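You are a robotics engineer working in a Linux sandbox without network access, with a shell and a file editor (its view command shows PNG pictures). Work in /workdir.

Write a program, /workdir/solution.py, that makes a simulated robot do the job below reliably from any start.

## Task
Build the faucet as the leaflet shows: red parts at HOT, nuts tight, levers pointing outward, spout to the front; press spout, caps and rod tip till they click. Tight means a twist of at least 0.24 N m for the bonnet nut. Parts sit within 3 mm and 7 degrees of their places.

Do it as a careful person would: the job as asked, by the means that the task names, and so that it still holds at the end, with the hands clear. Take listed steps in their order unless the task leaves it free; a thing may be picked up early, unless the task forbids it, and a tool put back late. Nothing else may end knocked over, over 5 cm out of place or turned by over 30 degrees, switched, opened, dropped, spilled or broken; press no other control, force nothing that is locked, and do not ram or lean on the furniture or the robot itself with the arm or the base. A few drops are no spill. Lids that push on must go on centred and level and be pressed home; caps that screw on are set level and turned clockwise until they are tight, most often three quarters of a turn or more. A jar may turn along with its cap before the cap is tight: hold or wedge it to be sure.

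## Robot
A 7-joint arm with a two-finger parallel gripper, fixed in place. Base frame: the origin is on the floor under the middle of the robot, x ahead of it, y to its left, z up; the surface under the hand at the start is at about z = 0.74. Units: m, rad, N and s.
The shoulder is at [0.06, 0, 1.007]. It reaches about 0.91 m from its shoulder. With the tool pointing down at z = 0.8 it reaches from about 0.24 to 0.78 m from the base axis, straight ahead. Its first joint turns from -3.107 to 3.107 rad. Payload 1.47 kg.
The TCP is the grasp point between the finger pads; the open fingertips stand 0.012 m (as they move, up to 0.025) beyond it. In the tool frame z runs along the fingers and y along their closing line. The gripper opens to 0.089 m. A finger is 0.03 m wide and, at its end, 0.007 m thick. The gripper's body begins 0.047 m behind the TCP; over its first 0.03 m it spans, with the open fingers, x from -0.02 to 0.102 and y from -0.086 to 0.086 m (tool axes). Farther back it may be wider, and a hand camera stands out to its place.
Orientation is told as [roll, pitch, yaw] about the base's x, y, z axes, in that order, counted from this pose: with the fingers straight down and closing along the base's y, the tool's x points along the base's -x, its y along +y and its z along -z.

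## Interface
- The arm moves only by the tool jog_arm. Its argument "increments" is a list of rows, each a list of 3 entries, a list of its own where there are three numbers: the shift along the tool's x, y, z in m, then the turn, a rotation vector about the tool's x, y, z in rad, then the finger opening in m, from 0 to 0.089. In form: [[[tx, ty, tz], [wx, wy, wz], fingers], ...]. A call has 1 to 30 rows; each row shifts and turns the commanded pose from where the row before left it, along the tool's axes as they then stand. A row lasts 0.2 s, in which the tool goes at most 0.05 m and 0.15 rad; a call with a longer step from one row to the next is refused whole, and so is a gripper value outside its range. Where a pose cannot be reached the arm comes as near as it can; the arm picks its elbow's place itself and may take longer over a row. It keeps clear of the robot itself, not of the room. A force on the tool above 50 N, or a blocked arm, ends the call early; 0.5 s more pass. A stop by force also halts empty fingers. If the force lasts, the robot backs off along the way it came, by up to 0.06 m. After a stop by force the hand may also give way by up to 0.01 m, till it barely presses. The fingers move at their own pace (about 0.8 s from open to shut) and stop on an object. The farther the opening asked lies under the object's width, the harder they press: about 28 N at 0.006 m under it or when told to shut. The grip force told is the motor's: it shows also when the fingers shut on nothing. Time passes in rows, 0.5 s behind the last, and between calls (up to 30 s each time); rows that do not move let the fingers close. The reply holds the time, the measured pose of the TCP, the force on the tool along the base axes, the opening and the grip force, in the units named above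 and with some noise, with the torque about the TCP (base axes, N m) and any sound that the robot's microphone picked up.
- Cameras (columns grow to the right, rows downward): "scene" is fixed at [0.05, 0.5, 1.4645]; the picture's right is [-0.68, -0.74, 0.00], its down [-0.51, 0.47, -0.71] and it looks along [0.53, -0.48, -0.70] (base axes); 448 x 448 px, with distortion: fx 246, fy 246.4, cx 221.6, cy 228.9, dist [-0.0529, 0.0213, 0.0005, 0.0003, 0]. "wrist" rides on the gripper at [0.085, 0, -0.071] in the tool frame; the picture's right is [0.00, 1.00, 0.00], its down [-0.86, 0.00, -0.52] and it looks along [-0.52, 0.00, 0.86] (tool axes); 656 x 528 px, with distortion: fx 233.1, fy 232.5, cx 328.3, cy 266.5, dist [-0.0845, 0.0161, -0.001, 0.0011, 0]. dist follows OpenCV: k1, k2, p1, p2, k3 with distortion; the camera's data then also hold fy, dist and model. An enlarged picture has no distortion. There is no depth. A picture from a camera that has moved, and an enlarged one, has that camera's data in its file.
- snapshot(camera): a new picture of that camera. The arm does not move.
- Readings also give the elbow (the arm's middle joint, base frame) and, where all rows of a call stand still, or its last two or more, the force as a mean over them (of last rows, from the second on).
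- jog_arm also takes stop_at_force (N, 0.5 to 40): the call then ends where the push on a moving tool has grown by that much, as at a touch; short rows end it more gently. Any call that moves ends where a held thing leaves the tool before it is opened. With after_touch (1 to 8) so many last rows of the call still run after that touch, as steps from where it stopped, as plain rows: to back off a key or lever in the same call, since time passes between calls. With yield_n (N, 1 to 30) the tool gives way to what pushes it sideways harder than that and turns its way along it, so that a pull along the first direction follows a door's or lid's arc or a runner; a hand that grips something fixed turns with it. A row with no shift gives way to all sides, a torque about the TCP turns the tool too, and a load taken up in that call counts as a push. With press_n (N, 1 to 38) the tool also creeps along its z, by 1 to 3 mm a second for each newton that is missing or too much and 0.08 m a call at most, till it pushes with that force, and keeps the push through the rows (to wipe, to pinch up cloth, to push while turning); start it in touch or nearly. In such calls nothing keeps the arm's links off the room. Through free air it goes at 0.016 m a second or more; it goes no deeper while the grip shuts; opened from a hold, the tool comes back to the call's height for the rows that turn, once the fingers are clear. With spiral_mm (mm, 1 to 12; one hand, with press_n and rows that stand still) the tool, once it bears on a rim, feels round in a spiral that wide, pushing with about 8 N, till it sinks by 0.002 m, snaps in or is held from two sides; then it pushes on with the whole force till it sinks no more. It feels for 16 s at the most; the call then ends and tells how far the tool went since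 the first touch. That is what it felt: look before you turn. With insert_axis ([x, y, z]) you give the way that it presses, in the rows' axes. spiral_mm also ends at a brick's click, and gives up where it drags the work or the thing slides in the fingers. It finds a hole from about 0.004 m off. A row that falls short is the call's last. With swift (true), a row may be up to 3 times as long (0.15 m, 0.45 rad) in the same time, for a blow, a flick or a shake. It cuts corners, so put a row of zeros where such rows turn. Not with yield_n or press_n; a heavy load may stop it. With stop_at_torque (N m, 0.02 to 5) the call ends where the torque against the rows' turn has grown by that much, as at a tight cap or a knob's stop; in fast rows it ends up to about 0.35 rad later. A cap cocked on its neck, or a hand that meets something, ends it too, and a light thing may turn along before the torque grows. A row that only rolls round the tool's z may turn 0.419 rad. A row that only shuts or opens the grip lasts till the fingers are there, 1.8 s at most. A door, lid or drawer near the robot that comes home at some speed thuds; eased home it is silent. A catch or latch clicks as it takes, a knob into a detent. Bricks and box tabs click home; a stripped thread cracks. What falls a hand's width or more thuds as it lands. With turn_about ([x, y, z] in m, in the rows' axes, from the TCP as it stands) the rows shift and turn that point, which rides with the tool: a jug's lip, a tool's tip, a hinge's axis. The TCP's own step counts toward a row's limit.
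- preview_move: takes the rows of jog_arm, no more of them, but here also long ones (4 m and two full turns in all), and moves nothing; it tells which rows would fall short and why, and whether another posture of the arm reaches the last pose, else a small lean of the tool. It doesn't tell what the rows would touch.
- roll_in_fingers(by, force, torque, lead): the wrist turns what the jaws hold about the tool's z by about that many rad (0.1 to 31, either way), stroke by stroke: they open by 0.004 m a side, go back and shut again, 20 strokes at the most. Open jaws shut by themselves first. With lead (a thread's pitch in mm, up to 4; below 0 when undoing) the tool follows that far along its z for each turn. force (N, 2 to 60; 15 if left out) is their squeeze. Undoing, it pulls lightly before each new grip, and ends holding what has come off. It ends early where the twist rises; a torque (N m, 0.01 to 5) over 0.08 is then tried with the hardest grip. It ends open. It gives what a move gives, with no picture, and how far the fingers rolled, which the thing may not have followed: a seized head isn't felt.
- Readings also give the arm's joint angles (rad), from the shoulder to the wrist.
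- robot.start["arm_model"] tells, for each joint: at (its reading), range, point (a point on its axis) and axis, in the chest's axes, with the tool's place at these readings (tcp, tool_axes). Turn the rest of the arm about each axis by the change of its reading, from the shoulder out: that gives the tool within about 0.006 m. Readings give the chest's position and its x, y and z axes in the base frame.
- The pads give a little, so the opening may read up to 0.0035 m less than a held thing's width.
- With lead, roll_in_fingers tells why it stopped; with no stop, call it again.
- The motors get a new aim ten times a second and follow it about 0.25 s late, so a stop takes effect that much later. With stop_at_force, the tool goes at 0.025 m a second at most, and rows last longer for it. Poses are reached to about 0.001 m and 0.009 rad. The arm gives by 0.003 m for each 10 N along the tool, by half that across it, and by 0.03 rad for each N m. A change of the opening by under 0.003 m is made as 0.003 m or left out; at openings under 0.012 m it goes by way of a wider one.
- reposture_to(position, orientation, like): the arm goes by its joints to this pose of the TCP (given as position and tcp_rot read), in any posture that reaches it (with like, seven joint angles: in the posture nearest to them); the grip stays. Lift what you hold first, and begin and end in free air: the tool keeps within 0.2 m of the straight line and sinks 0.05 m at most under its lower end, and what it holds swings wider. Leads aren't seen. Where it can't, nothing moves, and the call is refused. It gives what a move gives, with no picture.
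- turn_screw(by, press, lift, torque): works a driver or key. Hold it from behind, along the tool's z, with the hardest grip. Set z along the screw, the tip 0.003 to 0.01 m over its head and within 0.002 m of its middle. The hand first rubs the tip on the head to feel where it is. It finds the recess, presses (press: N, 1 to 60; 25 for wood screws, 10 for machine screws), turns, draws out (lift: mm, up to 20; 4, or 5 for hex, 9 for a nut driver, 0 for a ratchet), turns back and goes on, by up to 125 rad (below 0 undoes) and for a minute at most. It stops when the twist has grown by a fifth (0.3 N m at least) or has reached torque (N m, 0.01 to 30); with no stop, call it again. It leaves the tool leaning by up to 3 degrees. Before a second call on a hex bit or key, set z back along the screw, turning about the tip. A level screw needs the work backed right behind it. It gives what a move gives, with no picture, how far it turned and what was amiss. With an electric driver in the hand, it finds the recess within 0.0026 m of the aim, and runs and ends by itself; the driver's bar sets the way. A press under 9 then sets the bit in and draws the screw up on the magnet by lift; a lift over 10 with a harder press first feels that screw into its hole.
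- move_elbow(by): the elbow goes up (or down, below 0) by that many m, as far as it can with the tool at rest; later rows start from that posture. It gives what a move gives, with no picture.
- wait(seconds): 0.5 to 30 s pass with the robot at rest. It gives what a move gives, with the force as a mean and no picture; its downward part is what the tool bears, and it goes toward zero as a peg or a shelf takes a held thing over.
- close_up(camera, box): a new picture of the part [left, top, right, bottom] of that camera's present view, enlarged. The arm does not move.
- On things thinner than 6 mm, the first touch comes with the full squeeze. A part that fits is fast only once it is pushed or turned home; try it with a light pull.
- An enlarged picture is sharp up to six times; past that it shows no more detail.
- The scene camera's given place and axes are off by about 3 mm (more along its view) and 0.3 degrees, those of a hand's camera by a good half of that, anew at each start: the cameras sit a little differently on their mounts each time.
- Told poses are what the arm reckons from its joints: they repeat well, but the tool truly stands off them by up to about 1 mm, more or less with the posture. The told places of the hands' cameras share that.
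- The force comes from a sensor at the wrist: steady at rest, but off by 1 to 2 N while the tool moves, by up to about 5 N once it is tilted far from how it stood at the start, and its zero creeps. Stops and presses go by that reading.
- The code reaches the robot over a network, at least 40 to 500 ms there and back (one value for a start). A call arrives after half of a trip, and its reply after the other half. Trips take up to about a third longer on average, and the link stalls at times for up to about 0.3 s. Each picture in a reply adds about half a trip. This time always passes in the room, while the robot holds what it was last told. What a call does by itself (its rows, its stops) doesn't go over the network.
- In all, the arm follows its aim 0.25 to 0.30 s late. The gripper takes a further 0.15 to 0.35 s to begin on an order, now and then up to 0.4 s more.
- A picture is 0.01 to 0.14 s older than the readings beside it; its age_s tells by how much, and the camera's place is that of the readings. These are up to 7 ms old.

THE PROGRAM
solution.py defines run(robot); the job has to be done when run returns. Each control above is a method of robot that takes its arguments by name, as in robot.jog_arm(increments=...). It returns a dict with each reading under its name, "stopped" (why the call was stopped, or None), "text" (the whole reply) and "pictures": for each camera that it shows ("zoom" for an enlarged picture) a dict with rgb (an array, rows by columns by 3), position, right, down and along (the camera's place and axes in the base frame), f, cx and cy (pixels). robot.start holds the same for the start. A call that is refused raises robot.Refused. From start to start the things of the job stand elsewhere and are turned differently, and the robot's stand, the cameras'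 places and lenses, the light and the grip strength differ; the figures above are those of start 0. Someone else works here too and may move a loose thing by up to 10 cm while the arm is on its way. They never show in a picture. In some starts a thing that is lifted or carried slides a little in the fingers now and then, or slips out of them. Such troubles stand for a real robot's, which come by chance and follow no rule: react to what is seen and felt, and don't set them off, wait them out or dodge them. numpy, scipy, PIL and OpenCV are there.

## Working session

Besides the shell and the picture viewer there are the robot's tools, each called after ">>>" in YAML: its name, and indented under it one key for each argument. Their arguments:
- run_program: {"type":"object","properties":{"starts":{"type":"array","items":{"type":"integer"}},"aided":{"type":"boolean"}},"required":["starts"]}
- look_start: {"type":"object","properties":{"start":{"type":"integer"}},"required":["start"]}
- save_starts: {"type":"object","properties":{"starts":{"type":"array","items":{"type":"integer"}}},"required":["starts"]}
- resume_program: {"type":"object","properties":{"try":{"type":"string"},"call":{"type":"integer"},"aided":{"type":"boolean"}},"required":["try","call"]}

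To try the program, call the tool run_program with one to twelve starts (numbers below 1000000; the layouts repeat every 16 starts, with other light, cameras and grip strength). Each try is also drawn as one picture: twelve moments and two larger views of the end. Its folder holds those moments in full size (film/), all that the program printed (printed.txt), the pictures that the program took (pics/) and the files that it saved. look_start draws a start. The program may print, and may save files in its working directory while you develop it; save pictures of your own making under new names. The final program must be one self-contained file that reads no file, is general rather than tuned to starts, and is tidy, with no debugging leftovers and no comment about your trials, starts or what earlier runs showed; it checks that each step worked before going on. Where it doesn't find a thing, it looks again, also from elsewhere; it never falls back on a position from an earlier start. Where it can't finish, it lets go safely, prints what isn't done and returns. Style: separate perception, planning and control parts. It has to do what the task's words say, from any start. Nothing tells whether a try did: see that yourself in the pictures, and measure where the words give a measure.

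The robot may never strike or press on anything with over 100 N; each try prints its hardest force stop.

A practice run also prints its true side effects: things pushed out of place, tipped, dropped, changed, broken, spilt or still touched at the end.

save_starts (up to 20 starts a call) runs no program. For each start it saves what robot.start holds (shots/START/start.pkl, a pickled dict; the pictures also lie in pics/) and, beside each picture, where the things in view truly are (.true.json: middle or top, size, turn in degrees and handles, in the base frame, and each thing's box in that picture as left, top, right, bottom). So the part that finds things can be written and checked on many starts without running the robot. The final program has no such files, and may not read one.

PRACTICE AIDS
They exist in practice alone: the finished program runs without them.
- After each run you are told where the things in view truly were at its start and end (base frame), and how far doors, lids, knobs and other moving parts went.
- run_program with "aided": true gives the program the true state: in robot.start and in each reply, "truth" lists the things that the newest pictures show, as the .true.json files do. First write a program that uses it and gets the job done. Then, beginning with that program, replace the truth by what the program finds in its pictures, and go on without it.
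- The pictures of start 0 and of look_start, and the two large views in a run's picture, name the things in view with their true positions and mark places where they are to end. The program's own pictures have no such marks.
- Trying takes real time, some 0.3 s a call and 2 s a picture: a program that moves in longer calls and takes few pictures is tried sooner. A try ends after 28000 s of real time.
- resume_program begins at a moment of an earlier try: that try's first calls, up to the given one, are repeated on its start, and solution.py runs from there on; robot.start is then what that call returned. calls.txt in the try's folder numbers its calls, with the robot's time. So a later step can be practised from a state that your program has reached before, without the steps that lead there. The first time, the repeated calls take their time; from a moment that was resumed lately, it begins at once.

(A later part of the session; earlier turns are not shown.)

View /workdir/runs/050_start213/film.png

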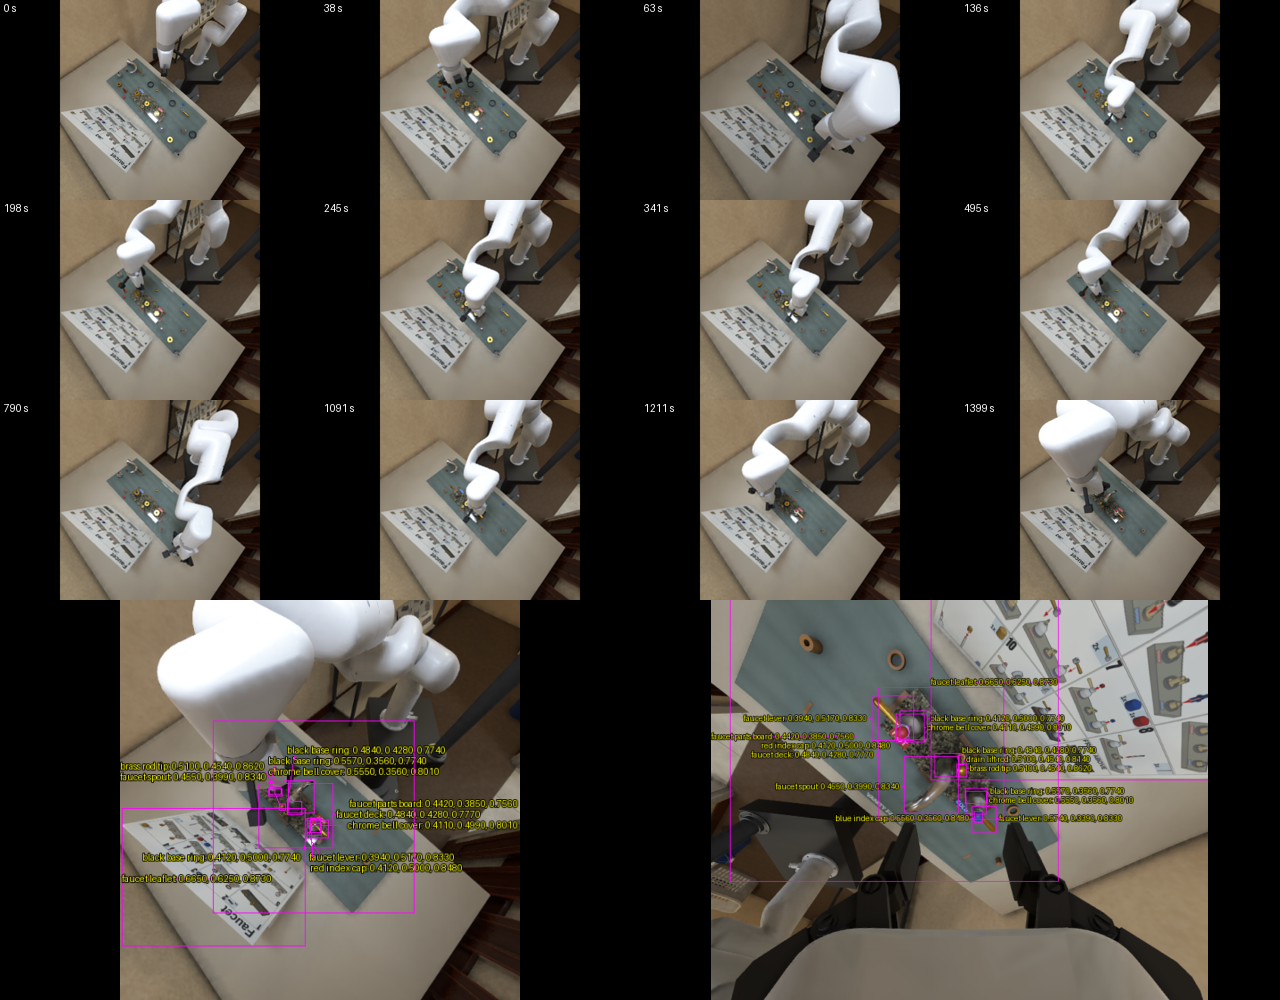

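```bash
cd /workdir && cp solution.py /tmp/solution_v11.py && rm -rf /tmp/src_v11 && cp -r src /tmp/src_v11; sed -n 1330,1745p solution.py
```

```text
class Dropped(Trouble):
    """The part has left the fingers."""


class FellShort(Trouble):
    """The arm did not get to where it was sent."""


class Arm:
    """Moves the arm and the fingers, and keeps the latest readings."""
    GIVE = 0.6 * MM  # how far the tool yields to a newton

    def __init__(self, robot):
        self.robot, self.opening, self.holding, self.clicks = robot, WIDEST, None, 0
        self.zero, self.wary = np.zeros(3), False
        self.note(robot.start)

    def note(self, reply, aim=None):
        """Takes in a reply. The joints move in small jumps, so a small miss shifts the aim only in part."""
        self.reply, self.width = reply, reply["grip_width"]
        self.pose = Pose(reply["position"], Rotation.from_euler("xyz", reply["tcp_rot"]).as_matrix() @ DOWNWARD)
        self.force = np.array(reply.get("mean force", reply["contact_force"])) - self.zero
        self.clicks += any(word in str(reply.get("heard")) for word in ("snap", "click"))
        if aim is None or reply.get("stopped") or np.linalg.norm(self.pose.t - aim.t) > 1.3 * MM:
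            self.aim = self.pose
        else:
            self.aim = aim.shifted(0.5 * (self.pose.t - aim.t)).turned(0.5 * turn_vector(self.pose.R @ aim.R.T))
        if self.holding and self.width < max(self.holding - 6 * MM, self.holding / 2):
            self.holding = None
            raise Dropped("the part left the fingers")

    def command(self, control, aim=None, **arguments):
        try:
            self.note(control(**arguments), aim)
        except self.robot.Refused as refusal:
            raise Trouble(f"the robot refused a move ({refusal})") from refusal

    def rows(self, poses):
        return [[(a.R.T @ (b.t - a.t)).tolist(), turn_vector(a.R.T @ b.R).tolist(), float(self.opening)]
                for a, b in zip([self.aim, *poses], poses)]

    def near(self, pose, distance):
        return np.linalg.norm(self.pose.t - pose.t) < distance and np.trace(self.pose.R.T @ pose.R) > 2.998

    def follow(self, poses, **guards):
        """Runs through the poses. Returns False if the move was stopped on the way or fell short."""
        if self.wary:
            guards.setdefault("stop_at_force", 15)
        for k in range(0, len(poses), 30):
            batch = poses[k:k + 30]
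            self.command(self.robot.jog_arm, batch[-1], increments=self.rows(batch), **guards)
            if self.reply["stopped"] or not self.near(batch[-1], 4 * MM):
                return False
        return True

    def path(self, *waypoints, step=0.04):
        poses, here = [], self.aim
        roll = wrap(roll_of(here) + self.reply["joint angles"][6]) - self.reply["joint angles"][6]
        for there in waypoints:
            leg, roll = between(here, there, roll, step)
            poses, here = poses + leg, there
        return poses

    def move(self, *waypoints, step=0.04):
        """Moves through free air. If that fails, the arm is wary: it feels its way until such a move succeeds."""
        arrived, goal = self.follow(self.path(*waypoints, step=step)), waypoints[-1]
        if not arrived and not self.reply["stopped"] and np.linalg.norm(self.pose.t - goal.t) < 0.02:
            arrived = self.follow(self.path(goal))
        self.wary = not arrived
        if not arrived:
            raise FellShort(f"the arm fell short ({self.reply['stopped'] or 'out of reach'})")

    @property
    def wound_up(self):
        """The arm picks its elbow's place itself, and over many moves that may carry a joint to its stop."""
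        joints = self.reply["joint angles"]
        return abs(joints[2]) > 1.4 or abs(joints[4]) > 1.8

    def unwind(self):
        """Goes high up and takes a posture with the elbow on top."""
        heading = np.clip(azimuth(self.pose.t), -1.6, 1.6)
        home = lookout(heading)
        self.rise(max(1.0 - self.pose.t[2], 0.01))
        self.follow(self.path(home))
        self.command(self.robot.reposture_to, position=home.t.tolist(), like=[float(heading), 0, 0, 1.8, 0, 1.4, 0],
                     orientation=Rotation.from_matrix(home.R @ DOWNWARD).as_euler("xyz").tolist())

    def settle(self, goal, point=np.zeros(3)):
        """Brings a point of the tool's frame precisely to its place, and zeroes the force there."""
        for _ in range(4):
            self.move(goal)
            miss = goal.inverse()(self.pose(point))
            if np.linalg.norm(miss[:2] - point[:2]) < 0.4 * MM and abs(miss[2] - point[2]) < 0.8 * MM:
                break
        self.zero, self.force = self.zero + self.force, np.zeros(3)

    def lower(self, goal):
        """Moves a load through air that should be free. Returns False if it met something."""
        return self.follow(self.path(goal, step=5 * MM), stop_at_force=6)

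    def feel(self, goal, force=4, step=1.5 * MM):
        """Moves gently to the goal. Returns False if the tool touched something on the way."""
        return self.follow(self.path(goal, step=step), stop_at_force=force) and np.linalg.norm(self.force) < force

    def press(self, force, until=lambda: False):
        """Pushes straight down with a rising force until `until` holds, then takes the load off again.
        Under load the arm bends outward, which the steps take back."""
        line = commanded = self.aim
        outward = unit((line.t - SHOULDER) * [1, 1, 0])
        for _ in range(14 + int(force / 2)):
            load = self.force[2]
            if load > force - 1 or until():
                break
            down = np.clip((force - load) * self.GIVE, 1 * MM, 3.5 * MM if load > 3 else 2 * MM)
            aside = 0.7 * (line.t - self.pose.t + self.force * self.GIVE) * [1, 1, 0]
            aside -= outward * 0.3 * down * (load > 1.5)
            goal = self.aim.shifted(aside - Z * down).turned(0.7 * turn_vector(line.R @ self.pose.R.T))
            commanded = commanded @ self.aim.inverse() @ goal
            self.follow(self.path(goal, step=2 * MM))
            if self.reply["stopped"]:
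                commanded = self.pose
                break
        rest = line.shifted(Z * (self.pose.t[2] - line.t[2]))
        self.aim = commanded
        self.follow(self.path(rest, step=4 * MM))

    def rise(self, height):
        self.follow(self.path(self.aim.shifted(Z * height), step=0.015))

    def back_off(self):
        """Lets go of whatever the fingers touch and draws the hand back."""
        self.set_fingers(self.width + 8 * MM if self.opening < self.width - 1 * MM else self.opening)
        self.follow(self.path(self.aim.shifted(-self.aim.axis * 0.045), step=0.015))

    def set_fingers(self, opening):
        self.opening, self.holding = float(np.clip(opening, 0, WIDEST)), None
        self.follow([self.aim] * 2)

    def grip(self, width):
        """Shuts the fingers. Returns whether they stopped on a thing of that width."""
        self.set_fingers(0)
        if width - 4.5 * MM < self.width < width + 3.5 * MM:
            self.holding = self.width
        return bool(self.holding)

    def screw(self, pitch, torque):
        """Turns what lies between the fingers clockwise. Returns whether it came up tight."""
        for _ in range(6):
            self.command(self.robot.roll_in_fingers, by=12, force=25, torque=torque, lead=pitch)
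            self.opening = self.width
            if "twist" in str(self.reply["stopped"]) and abs(self.reply["fingers rolled"]) < 0.15:
                return True
        return False


# ======================================================================================================
# The job: keeping track of the bench
# ======================================================================================================

class Bench:
    """Knows where everything is, and moves the camera about to find out."""

    def __init__(self, robot):
        self.robot, self.arm = robot, Arm(robot)
        self.eye = Eye(robot, self.arm)
        self.mat = self.deck = self.boards = self.valves = None
        self.parts, self.fixtures = [], []
        self.leads = {}  # for each kind, the runners-up of the last search
        self.decoys = []  # kinds and places that looked right from afar but not from near
        self.shunned = []  # hand poses with which the present step has been tried
        self.misfits = []  # grips in which its part has not gone down
        self.toppled = {KINDS["spout"]}  # kinds of which a part may be lying

    def things(self, but=None):
        return self.fixtures + [(part.kind.mesh, part.pose) for part in self.parts if part is not but]

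    def obstacles(self, but=None):
        return Obstacles(self.mat, self.deck, self.boards, self.things(but))

    def loose(self, kind):
        return [part for part in self.parts if part.kind is kind and not part.seated]

    def missing(self, kind):
        return kind.count - sum(part.kind is kind for part in self.parts)

    def place_deck(self, deck):
        self.deck, self.fixtures = deck, [(mesh, deck @ place) for mesh, place in FITTINGS.values()]

    def go(self, goal, part=None, sweep=0.0):
        """Takes the hand to the goal, over the things on the way. With a part it stays high above the goal."""
        def travel():
            way = plan_way(self.obstacles(part), arm.aim, goal, arm.opening, sweep)
            arm.move(*way[:2] if part else way, step=0.025 if part else 0.04)

        arm = self.arm
        if arm.wound_up and not part:
            arm.unwind()
        try:
            travel()
        except FellShort:
            if part and arm.reply["stopped"]:
                raise
            arm.unwind()
            travel()

    def see(self, mesh, pose, margin=0.012, but=None):
        """A picture of a thing from where the hand is now."""
        point = pose(mesh.centre)
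        around = [(m, p) for m, p in self.things(but) if m is not mesh and np.linalg.norm(p(m.centre) - point) < 0.13]
        slab = [(SLAB, self.deck)] if point[2] < self.deck.t[2] + SLAB_TOP else []
        return self.eye.look(point, mesh.radius + margin, around + slab)

    def approach(self, point, radius, distance, roll, slant=0.55):
        """Brings the camera to where it sees a ball around the point."""
        hand = plan_view(self.obstacles(), self.eye.mount, self.arm.opening, point, radius, distance, roll, slant)
        if hand is None:
            raise FellShort("there is no place to look from")
        self.go(hand)

    def find_deck(self):
        """Finds the mat, the deck and the leaflet's board, first with the scene's camera, then from above."""
        scene = View.of(self.robot.snapshot(camera="scene")["pictures"]["scene"])
        mat = find_mat(scene, TABLE_HEIGHT + MAT_THICKNESS)
        here = azimuth(mat.frame.t if mat else self.arm.pose.t)
        for heading in here + np.array([0, 0.3, -0.3, 0.7, -0.7, -1.2, -1.7]):
            self.arm.move(self.arm.aim.shifted(Z * max(1.06 - self.arm.aim.t[2], 0)), lookout(heading))
            wide = self.eye.wide()
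            self.mat = find_mat(wide, TABLE_HEIGHT + MAT_THICKNESS)
            rough = self.mat and find_slab(wide, self.mat)
            if rough:
                view = self.eye.look(rough.t, 0.15)
                deck, score = fit_deck(view, rough)
                self.valves = red_side(view, deck)
                if score > 0.3 and self.valves:
                    self.boards = find_board([scene, wide], deck)
                    return self.place_deck(deck)
        raise Trouble("the deck is not in sight")

    def touch_deck(self):
        """The height of the deck's foot, felt with the shut fingers on its top."""
        arm = self.arm
        arm.opening = 0.0
        spot = self.deck([0, 0.05, SLAB_TOP + fingertips(0)])
        hand = hand_pose(spot + Z * 8 * MM, wrap(self.deck.yaw - azimuth(spot)))
        self.go(hand)
        arm.settle(hand)
        if arm.feel(hand.shifted(-Z * 20 * MM), force=2.5, step=0.8 * MM):
            raise Trouble("the deck is not where it was seen")
        height = arm.pose.t[2] - fingertips(0) - SLAB_TOP
        arm.move(hand.shifted(Z * 0.04))
        arm.opening = WIDEST
        return height

    def calibrate(self):
        """Looks at the deck's fittings from all sides to learn how the camera sits on the hand."""
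        height, sightings = self.touch_deck(), []
        plan = [("left", 0.18, -1.6, 0.6), ("left", 0.18, 0, 0.6), ("left", 0.18, 1.6, 0.6), ("stub", 0.3, 1.9, 0.3),
                ("stub", 0.18, 0.5, 0.6), ("stub", 0.3, -1.9, 0.5), ("right", 0.18, -1.6, 0.6),
                ("right", 0.18, 0, 0.6), ("right", 0.18, 1.6, 0.6)]
        for name, distance, roll, slant in plan:
            mesh, place = FITTINGS[name]
            pose = self.deck @ place
            try:
                self.approach(pose(mesh.centre), mesh.radius, distance, roll, slant)
            except FellShort:
                continue
            view = self.see(mesh, pose, margin=0.008)
            pose = search([view.coarse(pose.t, 0.5 * MM)], mesh, [pose], disc(0.01, 0.7 * MM))[0][1]
            pose, score = refine([view], mesh, pose, [0.005, 0.005, 0.005, 0, 0, 0], reaches=(10, 5, 3, 3))
            if score > 0.55:
                sightings.append((self.arm.pose, place(mesh.centre), view.camera.inverse()(pose(mesh.centre))))
        if len(sightings) < 5:
            raise Trouble("the deck's fittings do not show clearly")
        self.eye.mount, deck = calibrate(sightings, self.eye.mount, self.deck, height)
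        self.place_deck(deck)
        self.mat.frame.t[2] = deck.t[2]

    def overview(self, point, roll=0.0):
        self.arm.opening = WIDEST
        self.approach(point, 0.165, 0.4, wrap(self.deck.yaw - azimuth(point)) + roll, 0.35)
        return self.eye.look(point, 0.165)

    def rivals(self, part):
        """The things in whose place a part cannot be."""
        return [thing for thing in self.things(part) if not part.kind.holder or thing[0] is not part.kind.holder.mesh]

    def plausible(self, part):
        return self.mat.over_table(part.centre) and not part.overlaps(self.rivals(part)) and not any(
            kind is part.kind and np.linalg.norm(part.centre - at) < 0.015 for kind, at in self.decoys)

    def reject(self, part):
        self.parts = [other for other in self.parts if other is not part]
        self.decoys.append((part.kind, part.centre))

    def spot(self, views, spots, kinds):
        """Adds the missing parts that the pictures show at the spots."""
        spots = spots[self.mat.over_table(spots)]
        for kind in filter(self.missing, kinds):
            known, fallen = self.rivals(Part(kind, Pose())), kind in self.toppled and kind.falls
            found = [part for tilts in ([(0,), kind.falls] if fallen else [(0,)])
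                     for part in find_parts(views, kind, self.mat, spots, known, tilts)]
            self.leads[kind] = []
            for part in sorted(found, key=lambda part: -part.score):
                if self.missing(kind) and part.score > 0.42 and self.plausible(part):
                    part.sure = part.score > 0.65 and not fallen
                    self.parts.append(part)
                    self.note_holder(part)
                elif part.score > 0.33:
                    self.leads[kind].append(part)

    def note_holder(self, part):
        """A tall part that stands has its holder under it."""
        holder = part.kind.holder
        if holder and part.pose.tilt < 0.15 and part.sure and part.pose.t[2] < self.deck.t[2] + 0.01:
            beneath = [other for other in self.loose(holder) if np.linalg.norm(other.pose.t - part.pose.t) < 0.01]
            if beneath or self.missing(holder):
                self.parts = [other for other in self.parts if other not in beneath]
                self.parts.append(Part(holder, upright([*part.pose.t[:2], self.deck.t[2]]), sure=True))

    def survey(self, kinds, roll=0.0, reach=0.0):
        """Looks over the whole mat and the table around it, as far as `reach` more than usual."""
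        (depth, length), frame, views = self.mat.half, self.mat.frame, []
        for x, y in ((-1, -1), (1, -1), (1, 0), (-1, 0), (-1, 1), (1, 1)):
            middle = frame([x * (depth * 0.6 + reach / 2), y * (length * 0.82 + reach), 0])
            with suppress(FellShort):
                views.append(self.overview(middle, roll))
        if not views:
            raise Trouble("the arm cannot look over the mat")
        if self.mat.table_tint is None:
            self.mat = trim_mat(views, self.mat, self.deck)
        xs = np.arange(-depth - TABLE_FRONT, depth + 0.035 + reach, 5 * MM)
        ys = np.arange(-length - 0.08 - reach, length + 0.08 + reach, 5 * MM)
        self.spot(views, grid(self.mat.frame, xs, ys).reshape(-1, 3), kinds)

    def verify(self, kind):
        """Takes a close look at doubtful parts of a kind, then at the leads. Returns whether all are known."""
        for part in self.loose(kind):
            if not part.sure:
                self.locate(part)
        for lead in itertools.islice(filter(self.plausible, self.leads.pop(kind, [])), 5):
            if self.missing(kind):
                self.parts.append(lead)
                self.locate(lead)
        return not self.missing(kind)

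    def look_for(self, kind, point=None):
        """Looks for the missing parts of a kind, first around the point, then everywhere."""
        for roll in (0, 1.3) if point is not None else ():
            if self.verify(kind):
                return
            point = np.array([*point[:2], self.deck.t[2]])
            self.spot([self.overview(point, roll)], point + disc(0.14, 5 * MM), [kind])
        for roll, reach in ((0.7, 0), (-0.7, 0.08), (0, 0.16)):
            if self.verify(kind):
                return
            self.toppled.add(kind)
            self.survey([kind], roll, reach)
        if not self.verify(kind):
            self.decoys.clear()

    def take_stock(self):
        """Finds all loose parts anew, and makes sure of the tall ones first."""
        self.parts = [part for part in self.parts if part.seated or part.kind.name not in KINDS]
        self.survey(KINDS.values())
        for kind in sorted(KINDS.values(), key=lambda kind: -kind.mesh.radius):
            self.look_for(kind)
        for spout in self.loose(KINDS["spout"]):
            self.look_for(PEG, spout.centre)

    def prepare(self):
        """Finds the deck, calibrates the camera on it and takes stock of the parts."""
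        for _ in range(3):
            try:
                self.find_deck()
                self.calibrate()
                return self.take_stock()
            except Trouble as trouble:
                print(f"Looking again: {trouble}")
        raise Trouble("the bench cannot be made out")

    def close_views(self, mesh, pose, but=None):
        """Pictures of a thing from two sides."""
        views, self.arm.opening = [], WIDEST
        for roll in (0.9, -0.9) if roll_of(self.arm.aim) > 0 else (-0.9, 0.9):
            self.approach(pose(mesh.centre), mesh.radius, 0.19 + 0.7 * mesh.radius, roll)
            views.append(self.see(mesh, pose, margin=0.016, but=but))
        return views

    def locate(self, part):
        """Measures a loose part. If it is not there, forgets it and returns False."""
        kind, pose, score = part.kind, part.pose, 0.0
        with suppress(FellShort):
            views = self.close_views(kind.mesh, part.pose)
            pose, score = fit_loose(views, kind, part.pose, self.mat, self.rivals(part), kind in self.toppled)
        if score < max(kind.clear, 0.48 if pose.tilt > 1 else 0):
            self.reject(part)
            return False
        part.pose, part.sure = pose, True
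        self.note_holder(part)
        return True


# ======================================================================================================
# The job: the leaflet's steps
# ======================================================================================================

@dataclass
class Step:
    """A part and its place: the fitting, its foot's height over the mat in mm, and its headings on the deck."""
    kind: str
    fitting: str
    height: float
    headings: tuple = (0,)
    finish: str = None
    sinks: float = 0  # how far it goes down when it is screwed or pressed home
    catches: float = 4  # how far over its place it stops, at the least, when it misses its way
```

```bash
cd /workdir && sed -n 1745,2170p solution.py
```

```text
    catches: float = 4  # how far over its place it stops, at the least, when it misses its way

    def __str__(self):
        return f"{self.kind} ({self.fitting})"


def leaflet(hot, cold):
    """The steps in their order, given which valve is the hot one and which the cold."""
    outward = {"left": (90,), "right": (-90,)}
    return [*(Step("ring", fitting, 20) for fitting in (hot, "stub", cold)),
            Step("red cartridge", hot, 24, (90, -90)), Step("blue cartridge", cold, 24, (90, -90)),
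            *(Step("nut", valve, 40.9, finish="screw", sinks=4.7) for valve in (hot, cold)),
            *(Step("bell", valve, 30, catches=6) for valve in (hot, cold)),
            *(Step("lever", valve, 76, outward[valve], catches=8) for valve in (hot, cold)),
            Step("red cap", hot, 93.5, finish="push", sinks=1.5, catches=3.5),
            Step("blue cap", cold, 93.5, finish="push", sinks=1.5, catches=3.5),
            Step("rod", "guide", 20, catches=10),
            Step("tip", "guide", 106.6, finish="push", sinks=1.6, catches=3),
            Step("spout", "stub", 31.5, (180,), finish="press", sinks=1.5, catches=8)]


class Handler:
    """Takes one part, carries it and sets it down."""
    NUDGES = [(0, 0, 0), (0.8, 0, 0), (-0.8, 0, 0), (0, 0.7, 0), (0, -0.7, 0), (0, 0, 4), (0, 0, -4), (1.6, 0, 0),
              (-1.6, 0, 0), (0.8, 0.8, 0), (-0.8, -0.8, 0), (0.8, -0.8, 0), (-0.8, 0.8, 0)]

    def __init__(self, bench, part):
        self.bench, self.arm, self.part, self.kind = bench, bench.arm, part, part.kind
        self.held = None  # the part's pose in the tool's frame

    def reach(self, transfer):
        """Brings the open fingers around the part."""
        bench, arm, part, kind = self.bench, self.arm, self.part, self.kind
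        hand = part.pose @ transfer.grip
        back = fingertips(transfer.opening) - transfer.grip.inverse()(kind.mesh.vertices)[:, 2].min() + 0.018
        arm.opening = transfer.opening
        bench.shunned.append(hand)
        bench.go(hand.shifted(-hand.axis * back))
        pose, score = fit_nearby(bench.see(kind.mesh, part.pose), kind.mesh, part.pose)
        if score < 0.33:
            raise Trouble(f"the {kind.name} has moved")
        part.pose, hand = pose, pose @ transfer.grip
        arm.settle(hand.shifted(-hand.axis * (back - 0.012)))
        if not arm.feel(hand, step=3 * MM):
            if not arm.near(hand, 1.5 * MM):
                raise Trouble(f"something is in the way at the {kind.name}")
            arm.move(arm.aim.shifted(Z * 1 * MM))

    def take(self, transfer):
        """Grips the part and lifts it."""
        arm, kind = self.arm, self.kind
        self.reach(transfer)
        if not arm.grip(kind.width * MM):
            raise Trouble(f"the fingers missed the {kind.name}")
        held = arm.pose.inverse() @ self.part.pose
        self.held = held.shifted(-Y * held(transfer.grip(Z * fingertips(kind.width * MM)))[1])
        arm.move(arm.aim.shifted(Z * 0.03), step=0.01)

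    @property
    def sweep(self):
        """How far below the TCP the part would reach if it swung between the pads."""
        return np.linalg.norm(self.held(self.kind.mesh.vertices), axis=1).max()

    def stayed_put(self):
        """Measures how the part sits in the fingers. Returns whether that is about as it was."""
        mesh, hand, before = self.kind.mesh, self.arm.pose, self.held
        view = self.bench.eye.look((hand @ before)(mesh.centre), mesh.radius + 0.008)
        held, score = fit_in_hand(view, self.kind, hand, before)
        if score < 0.33:
            raise Trouble(f"the {self.kind.name} does not show where it should be in the fingers")
        self.held, self.part.pose = held, hand @ held
        return np.linalg.norm(held.t - before.t) < 2.5 * MM and np.trace(held.R.T @ before.R) > 2.995

    def carry(self, seats, entry):
        """Carries the part to beside and above the best of the seats, from where the camera sees both.
        Returns that seat and the opening to let go with."""
        arm, obstacles = self.arm, self.bench.obstacles(self.part)
        for _ in range(5):
            plan = plan_seat(obstacles, self.kind, self.held.inverse(), seats)
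            if plan is None:
                break
            seat, hand = plan[0], plan[0] @ self.held.inverse()
            aside = -0.035 * unit((hand.R[:, 0] + hand.R[:, 1] * (self.kind.mesh is LEVER) * 0.5) * [1, 1, 0])
            hover = max(entry + 0.02, obstacles.top_along(seat.t, seat.t + aside, 0.028) - seat.t[2] + 0.01)
            goal = hand.shifted(aside + Z * hover)
            if not arm.near(goal, 0.05) or self.part.pose.t[2] < seat.t[2] + hover - 0.01:
                self.bench.go(goal, self.part, self.sweep)
                if self.kind.heavy and not self.stayed_put():
                    continue
            arrived = arm.lower(goal)
            if self.stayed_put() and arrived:
                return plan
        raise Trouble(f"the {self.kind.name} is held badly")

    def insert(self, seats, mesh, pose, slack=4 * MM):
        """Lowers the part onto or into a post, to within `slack` of a seat. Returns the opening to let go with."""
        arm, part = self.arm, self.part
        entry = pose(mesh.vertices)[:, 2].max() - seats[0].t[2]
        for nudges in (self.NUDGES[:7], self.NUDGES):
            seat, opening = self.carry(seats, entry)
            seen, score = fit_nearby(self.bench.see(mesh, pose, margin=0.004), mesh, pose)
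            seat = seat.shifted((seen(mesh.centre) - pose(mesh.centre)) * [1, 1, 0] * (score > 0.35))
            above = seat.shifted(Z * (part.pose.t[2] - seat.t[2])) @ self.held.inverse()
            arm.move(above)
            height, across = entry, upright([0, 0, 0], np.arctan2(*above.R[1::-1, 0]))
            for x, y, twist in nudges:
                if twist and not self.kind.sides:
                    continue
                hand = seat.shifted(across([x * MM, y * MM, 0])).turned(Z * twist * DEG) @ self.held.inverse()
                arm.settle(hand.shifted(Z * (height + 3 * MM)), self.held.t)
                arm.feel(hand.shifted(-Z * 2 * MM), step=2.5 * MM if height > 0.02 else 1.5 * MM)
                part.pose = arm.pose @ self.held
                height = part.pose.t[2] - seat.t[2]
                if height < slack:
                    return opening
                arm.move(arm.aim.shifted(Z * 3 * MM))
            arm.move(above, step=0.01)
            part.pose = arm.pose @ self.held
        self.bench.misfits.append(self.held.inverse())
        raise Trouble(f"the {self.kind.name} does not go down")

    def let_go(self, opening):
        self.arm.set_fingers(opening)
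        self.arm.move(self.arm.aim.shifted(-self.arm.aim.axis * 0.045), step=0.015)

    def rests(self):
        """Poses in which the part can be left for a while: on or in its holder, or on a free spot of the mat."""
        kind, holder, spot = self.kind, self.free_holder(), free_spot(self.bench.obstacles(self.part))
        rests = [pose.shifted(spot) for pose in attitudes(kind, [tilt for tilt in kind.falls if tilt < 100])[::2]]
        for yaw in np.arange(0, 360, 15 if kind.sides else 360) * DEG if holder or not kind.holder else ():
            rests.append(upright(holder.pose.t if holder else spot - turn(Z * yaw) @ kind.mesh.centre * [1, 1, 0], yaw))
        return rests

    def free_holder(self):
        """A holder for this part in which no other part stands, or None."""
        others = [part.pose.t for part in self.bench.parts if part.kind.holder and part is not self.part]
        return next((holder for holder in self.bench.loose(self.kind.holder)
                     if all(np.linalg.norm(holder.pose.t - at) > 0.012 for at in others)), None)

    def put_down(self, rests):
        """Leaves the held part in the best of the rests."""
        holder = self.free_holder()
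        plan = plan_seat(self.bench.obstacles(self.part), self.kind, self.held.inverse(), rests)
        if plan is None:
            raise Trouble(f"there is no place to put the {self.kind.name} down")
        rests = [rest for rest in rests if abs(rest.tilt - plan[0].tilt) < 0.01]
        if holder and plan[0].tilt < 0.1:
            self.let_go(self.insert(rests, holder.kind.mesh, holder.pose))
        else:
            rest, opening = self.carry(rests, 0.0)
            self.set_down((rest @ self.held.inverse()).shifted(Z * 0.012), opening)

    def set_down(self, hand, opening):
        """Lowers the hand from a pose until it or the part touches the mat, and lets go."""
        self.arm.settle(hand)
        self.arm.feel(hand.shifted(Z * (self.bench.deck.t[2] - hand.t[2])), force=2.5)
        self.part.pose = self.bench.mat.rest(self.kind.mesh, self.arm.pose @ self.held)
        self.bench.toppled.add(self.kind)
        self.let_go(opening)

    def give_up(self):
        """Gets the part out of the hand without dropping it: at a rest, or else just as it sits in the fingers."""
        bench, arm = self.bench, self.arm
        arm.rise(0.04)
        with suppress(Trouble):
            self.stayed_put()
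            self.put_down(releases(self.kind, self.rests()))
        if arm.holding:
            hand = hand_pose(free_spot(bench.obstacles(self.part)) + Z * (self.sweep + 0.03))
            bench.go(hand, self.part, self.sweep)
            self.set_down(hand, arm.width + 12 * MM)

    def shove(self, start, end):
        """Shoves the part with the shut fingers from beside it."""
        arm = self.arm
        self.bench.go(start.shifted(Z * 0.05))
        arm.settle(start.shifted(Z * 0.03))
        if arm.feel(start, step=3 * MM):
            arm.feel(end, force=8, step=3 * MM)
            self.part.pose = self.part.pose.shifted(0.8 * (arm.pose.t - start.t))

    def drag(self, start, end):
        """Sets the shut fingers down on the part and draws it along."""
        arm, way = self.arm, end.t - start.t
        self.bench.go(start.shifted(Z * 0.04 + way))
        arm.move(start.shifted(Z * 0.012), step=0.01)
        arm.settle(start.shifted(Z * 0.012))
        arm.feel(start.shifted(-Z * 0.01), force=3)
        touch = arm.pose
        arm.feel(touch.shifted(way), force=8, step=3 * MM)
        self.part.pose = self.part.pose.shifted((arm.pose.t - touch.t) * [0.8, 0.8, 0])

    def budge(self):
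        """Moves a part that the fingers cannot get around: into the open, or nearer to the robot."""
        bench, obstacles = self.bench, self.bench.obstacles(self.part)
        move, plan = self.shove, plan_shove(obstacles, self.kind, self.part.pose, bench.shunned)
        if plan is None and not within_reach(hand_pose(self.part.centre)):
            move, plan = self.drag, plan_drag(obstacles, self.kind, self.part.pose)
        if plan is None:
            raise Trouble(f"the hand cannot get at the {self.kind.name}")
        self.arm.opening = 0.0
        bench.shunned.append(plan[0])
        bench.toppled.add(self.kind)
        move(*plan)
        self.arm.rise(0.05)

    def take_for(self, seats, located=False):
        """Takes the part in a grip that suits the seats, putting it down in between where that is needed."""
        bench, part = self.bench, self.part
        for _ in range(8):
            if not located and not bench.locate(part):
                raise Trouble(f"the {self.kind.name} is not where it was")
            part.pose, obstacles, located = squared(self.kind, part.pose), bench.obstacles(part), False
            transfer = plan_transfer(obstacles, self.kind, part.pose, seats, bench.shunned, bench.misfits)
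            if transfer:
                return self.take(transfer)
            if self.free_holder():
                bench.locate(self.free_holder())
            transfer = plan_detour(obstacles, self.kind, part.pose, seats, self.rests(), bench.shunned)
            if transfer:
                self.take(transfer)
                self.put_down(transfer.seats)
            else:
                self.budge()
        raise Trouble(f"the {self.kind.name} does not come to lie well")


def straighten_rod(bench):
    """The rod has play in its guide and may stay leaning after a knock. If it does, stands it up by its top."""
    arm, pivot = bench.arm, bench.deck(ROD_PIVOT)
    stack = [part for part in bench.parts
             if part.kind.mesh in (ROD, TIP) and np.hypot(*(part.pose.t - pivot)[:2]) < 7 * MM]
    if not stack:
        return
    part = max(stack, key=lambda part: part.centre[2])
    kind, home = part.kind, upright([*pivot[:2], part.pose.t[2]])
    for _ in range(4):
        pose, score = fit_leaning(bench.close_views(kind.mesh, home), kind.mesh, home, pivot)
        if score < 0.36:
            raise Trouble(f"the {kind.name} does not show over the guide")
        top = pose(Z * kind.band[1] * MM) - pivot
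        if np.hypot(*top[:2]) < 1.8 * MM:
            return
        transfer = plan_transfer(bench.obstacles(part), kind, pose, [home])
        if transfer:
            handler = Handler(bench, Part(kind, pose))
            handler.reach(transfer)
            arm.set_fingers(0)
            arm.move(arm.aim.turned(swing(top, Z), pivot))
            handler.let_go(transfer.opening)
    raise Trouble("the rod leans")


class Fitter:
    """Carries out one step of the leaflet."""

    def __init__(self, bench, step):
        self.bench, self.arm, self.step, self.kind = bench, bench.arm, step, KINDS[step.kind]
        foot = bench.deck @ FITTINGS[step.fitting][1]
        self.seats = [foot @ upright([0, 0, step.height * MM], heading * DEG) for heading in step.headings]
        stems = [(part.kind.mesh, part.pose) for part in bench.parts
                 if part.seated and part.kind.mesh in (CARTRIDGE, ROD) and np.linalg.norm(part.pose.t - foot.t) < 0.03]
        self.post = stems[0] if stems else (FITTINGS[step.fitting][0], foot)
        self.handler, self.placed, self.askew, self.clicks = None, False, False, 0

    @property
    def part(self):
        return self.handler.part

    def nearest_seat(self):
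        return max(self.seats, key=lambda seat: np.trace(seat.R.T @ self.part.pose.R))

    def clicked(self):
        return self.arm.clicks > self.clicks

    def place(self):
        """Brings a part to its seat and lets go of it there."""
        bench, arm = self.bench, self.arm
        if not self.askew:
            bench.look_for(self.kind)
            if not bench.loose(self.kind):
                raise Trouble(f"the {self.kind.name} is nowhere to be seen")
            self.handler = Handler(bench, min(bench.loose(self.kind), key=lambda part: np.linalg.norm(
                part.centre - self.seats[0].t) + part.pose.tilt))
        self.handler.take_for(self.seats, located=self.askew)
        self.clicks = arm.clicks
        opening = self.handler.insert(self.seats, *self.post, slack=0.48 * self.step.catches * MM)
        if self.step.finish == "push":
            arm.press(12, self.clicked)
        self.handler.let_go(opening)
        self.part.pose, self.placed = self.nearest_seat(), True

    def straddle(self, roll=0.0):
        """Brings the open fingers down around the placed part."""
        arm, kind = self.arm, self.kind
        hand = hand_pose(self.part.pose.t + Z * (kind.band[0] * MM + fingertips(kind.width * MM)), roll)
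        arm.opening = (kind.width + 14) * MM
        self.bench.go(hand.shifted(Z * 0.045))
        arm.settle(hand.shifted(Z * 0.02))
        if not arm.feel(hand, step=3 * MM):
            raise Trouble(f"something is in the way at the {kind.name}")
        arm.settle(hand)

    def screw(self):
        """Screws the nut down until it is tight."""
        self.straddle()
        tight = self.arm.screw(pitch=1.5, torque=0.35)
        self.handler.let_go(self.arm.opening)
        if not tight:
            raise Trouble("the nut does not come tight")

    def press(self):
        """Presses the spout home, held by its straight part."""
        self.straddle(wrap(self.part.pose.yaw - azimuth(self.part.pose.t), np.pi))
        opening = self.arm.opening
        self.arm.set_fingers(0)
        self.arm.press(42, self.clicked)
        self.handler.let_go(opening)

    def push(self):
        """Presses the part home with the shut fingertips."""
        arm, points = self.arm, self.kind.mesh.surface
        top = points[np.hypot(*points[:, :2].T) < 4 * MM, 2].max()
        hand = hand_pose(self.part.pose.t + Z * (top + fingertips(0)))
        self.bench.go(hand.shifted(Z * 0.04))
        arm.set_fingers(0)
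        arm.settle(hand.shifted(Z * 5 * MM))
        arm.feel(hand.shifted(-Z * 4 * MM), force=3)
        arm.press(42, self.clicked)
        arm.move(hand.shifted(Z * 0.03))

    def finish(self):
        """Screws or presses the placed part home, where the step asks for that."""
        if self.step.finish == "screw":
            self.screw()
        elif self.step.finish == "push" and not self.clicked():
            self.push()
        elif self.step.finish == "press" and not self.clicked():
            self.press()
        if self.step.finish in ("push", "press") and not self.clicked():
            raise Trouble(f"the {self.kind.name} does not click")

    def sits(self, pose, low, high):
        """Whether a pose is on the seat's axis, level and rightly turned, and between two heights over it in mm."""
        off = self.nearest_seat().inverse() @ pose
        turned = bool(self.kind.sides) and abs(off.yaw) > 6 * DEG
        return np.hypot(*off.t[:2]) < 2.5 * MM and low < off.t[2] / MM < high and off.tilt < 6.5 * DEG and not turned

    def check(self):
        """Looks whether the part is home: from where the hand is and, if in doubt, from two more sides."""
        mesh, sinks = self.kind.mesh, self.step.sinks
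        home = self.nearest_seat().shifted(-Z * sinks * MM)
        self.arm.set_fingers(0.06)
        views = [self.bench.see(mesh, home)]
        for doubt in (False, True):
            views += self.bench.close_views(mesh, home) if doubt else []
            shifts = np.arange(-2, 12, 0.4)[:, None] * Z * MM
            pose = search([view.coarse(home.t, 0.4 * MM) for view in views], mesh, [home], shifts)[0][1]
            pose, score = refine(views, mesh, pose, [0.4 * MM, 0.4 * MM, 3 * MM, 0.03, 0.03, 0.05])
            if score > 0.5 and self.sits(pose, -sinks - 2.2, -sinks + 2.2):
                self.part.pose, self.part.seated = home.turned(Z * (home.inverse() @ pose).yaw), True
                return
        raise Trouble(f"the {self.kind.name} does not sit right")

    def free_hand(self):
        if self.arm.holding:
            self.handler.give_up()
        else:
            self.arm.back_off()

    def recover(self):
        """Frees the hand after trouble, and finds out where things are now."""
        bench = self.bench
        self.free_hand()
        self.placed = self.askew = False
        if self.handler and self.handler.held:
            bench.toppled.add(self.kind)
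            seat = self.nearest_seat()
            pose, score = fit_on_post(bench.close_views(self.kind.mesh, seat.shifted(Z * 0.01)), self.kind, seat)
            if score > 0.55:
                self.part.pose = pose
                self.placed = self.sits(pose, -self.step.sinks - 2, 2)
                self.askew = not self.placed
                return
        self.handler = None
        bench.take_stock()
        straighten_rod(bench)

    def run(self):
        """Does the step and checks it; after trouble it takes up the step from where things then stand."""
        self.bench.shunned, self.bench.misfits = [], []
        for attempt in range(10):
            try:
                if attempt:
                    self.recover()
                if not self.placed:
                    self.place()
                self.finish()
                straighten_rod(self.bench)
                return self.check()
            except Trouble as trouble:
                print(f"{self.step}: {trouble}")
        self.free_hand()
        raise Trouble(f"{self.step} failed again and again")


def run(robot):
    """Builds the faucet, or says which steps are left undone."""
    bench, steps = Bench(robot), leaflet("left", "right")
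    try:
        bench.prepare()
        steps = leaflet(*bench.valves)
        while steps:
            Fitter(bench, steps[0]).run()
            steps.pop(0)
        print("The faucet is built.")
    except Trouble as trouble:
        print(f"Stopped: {trouble}. Not done: {', '.join(map(str, steps))}.")
    with suppress(Trouble):
        bench.arm.rise(0.1)
```

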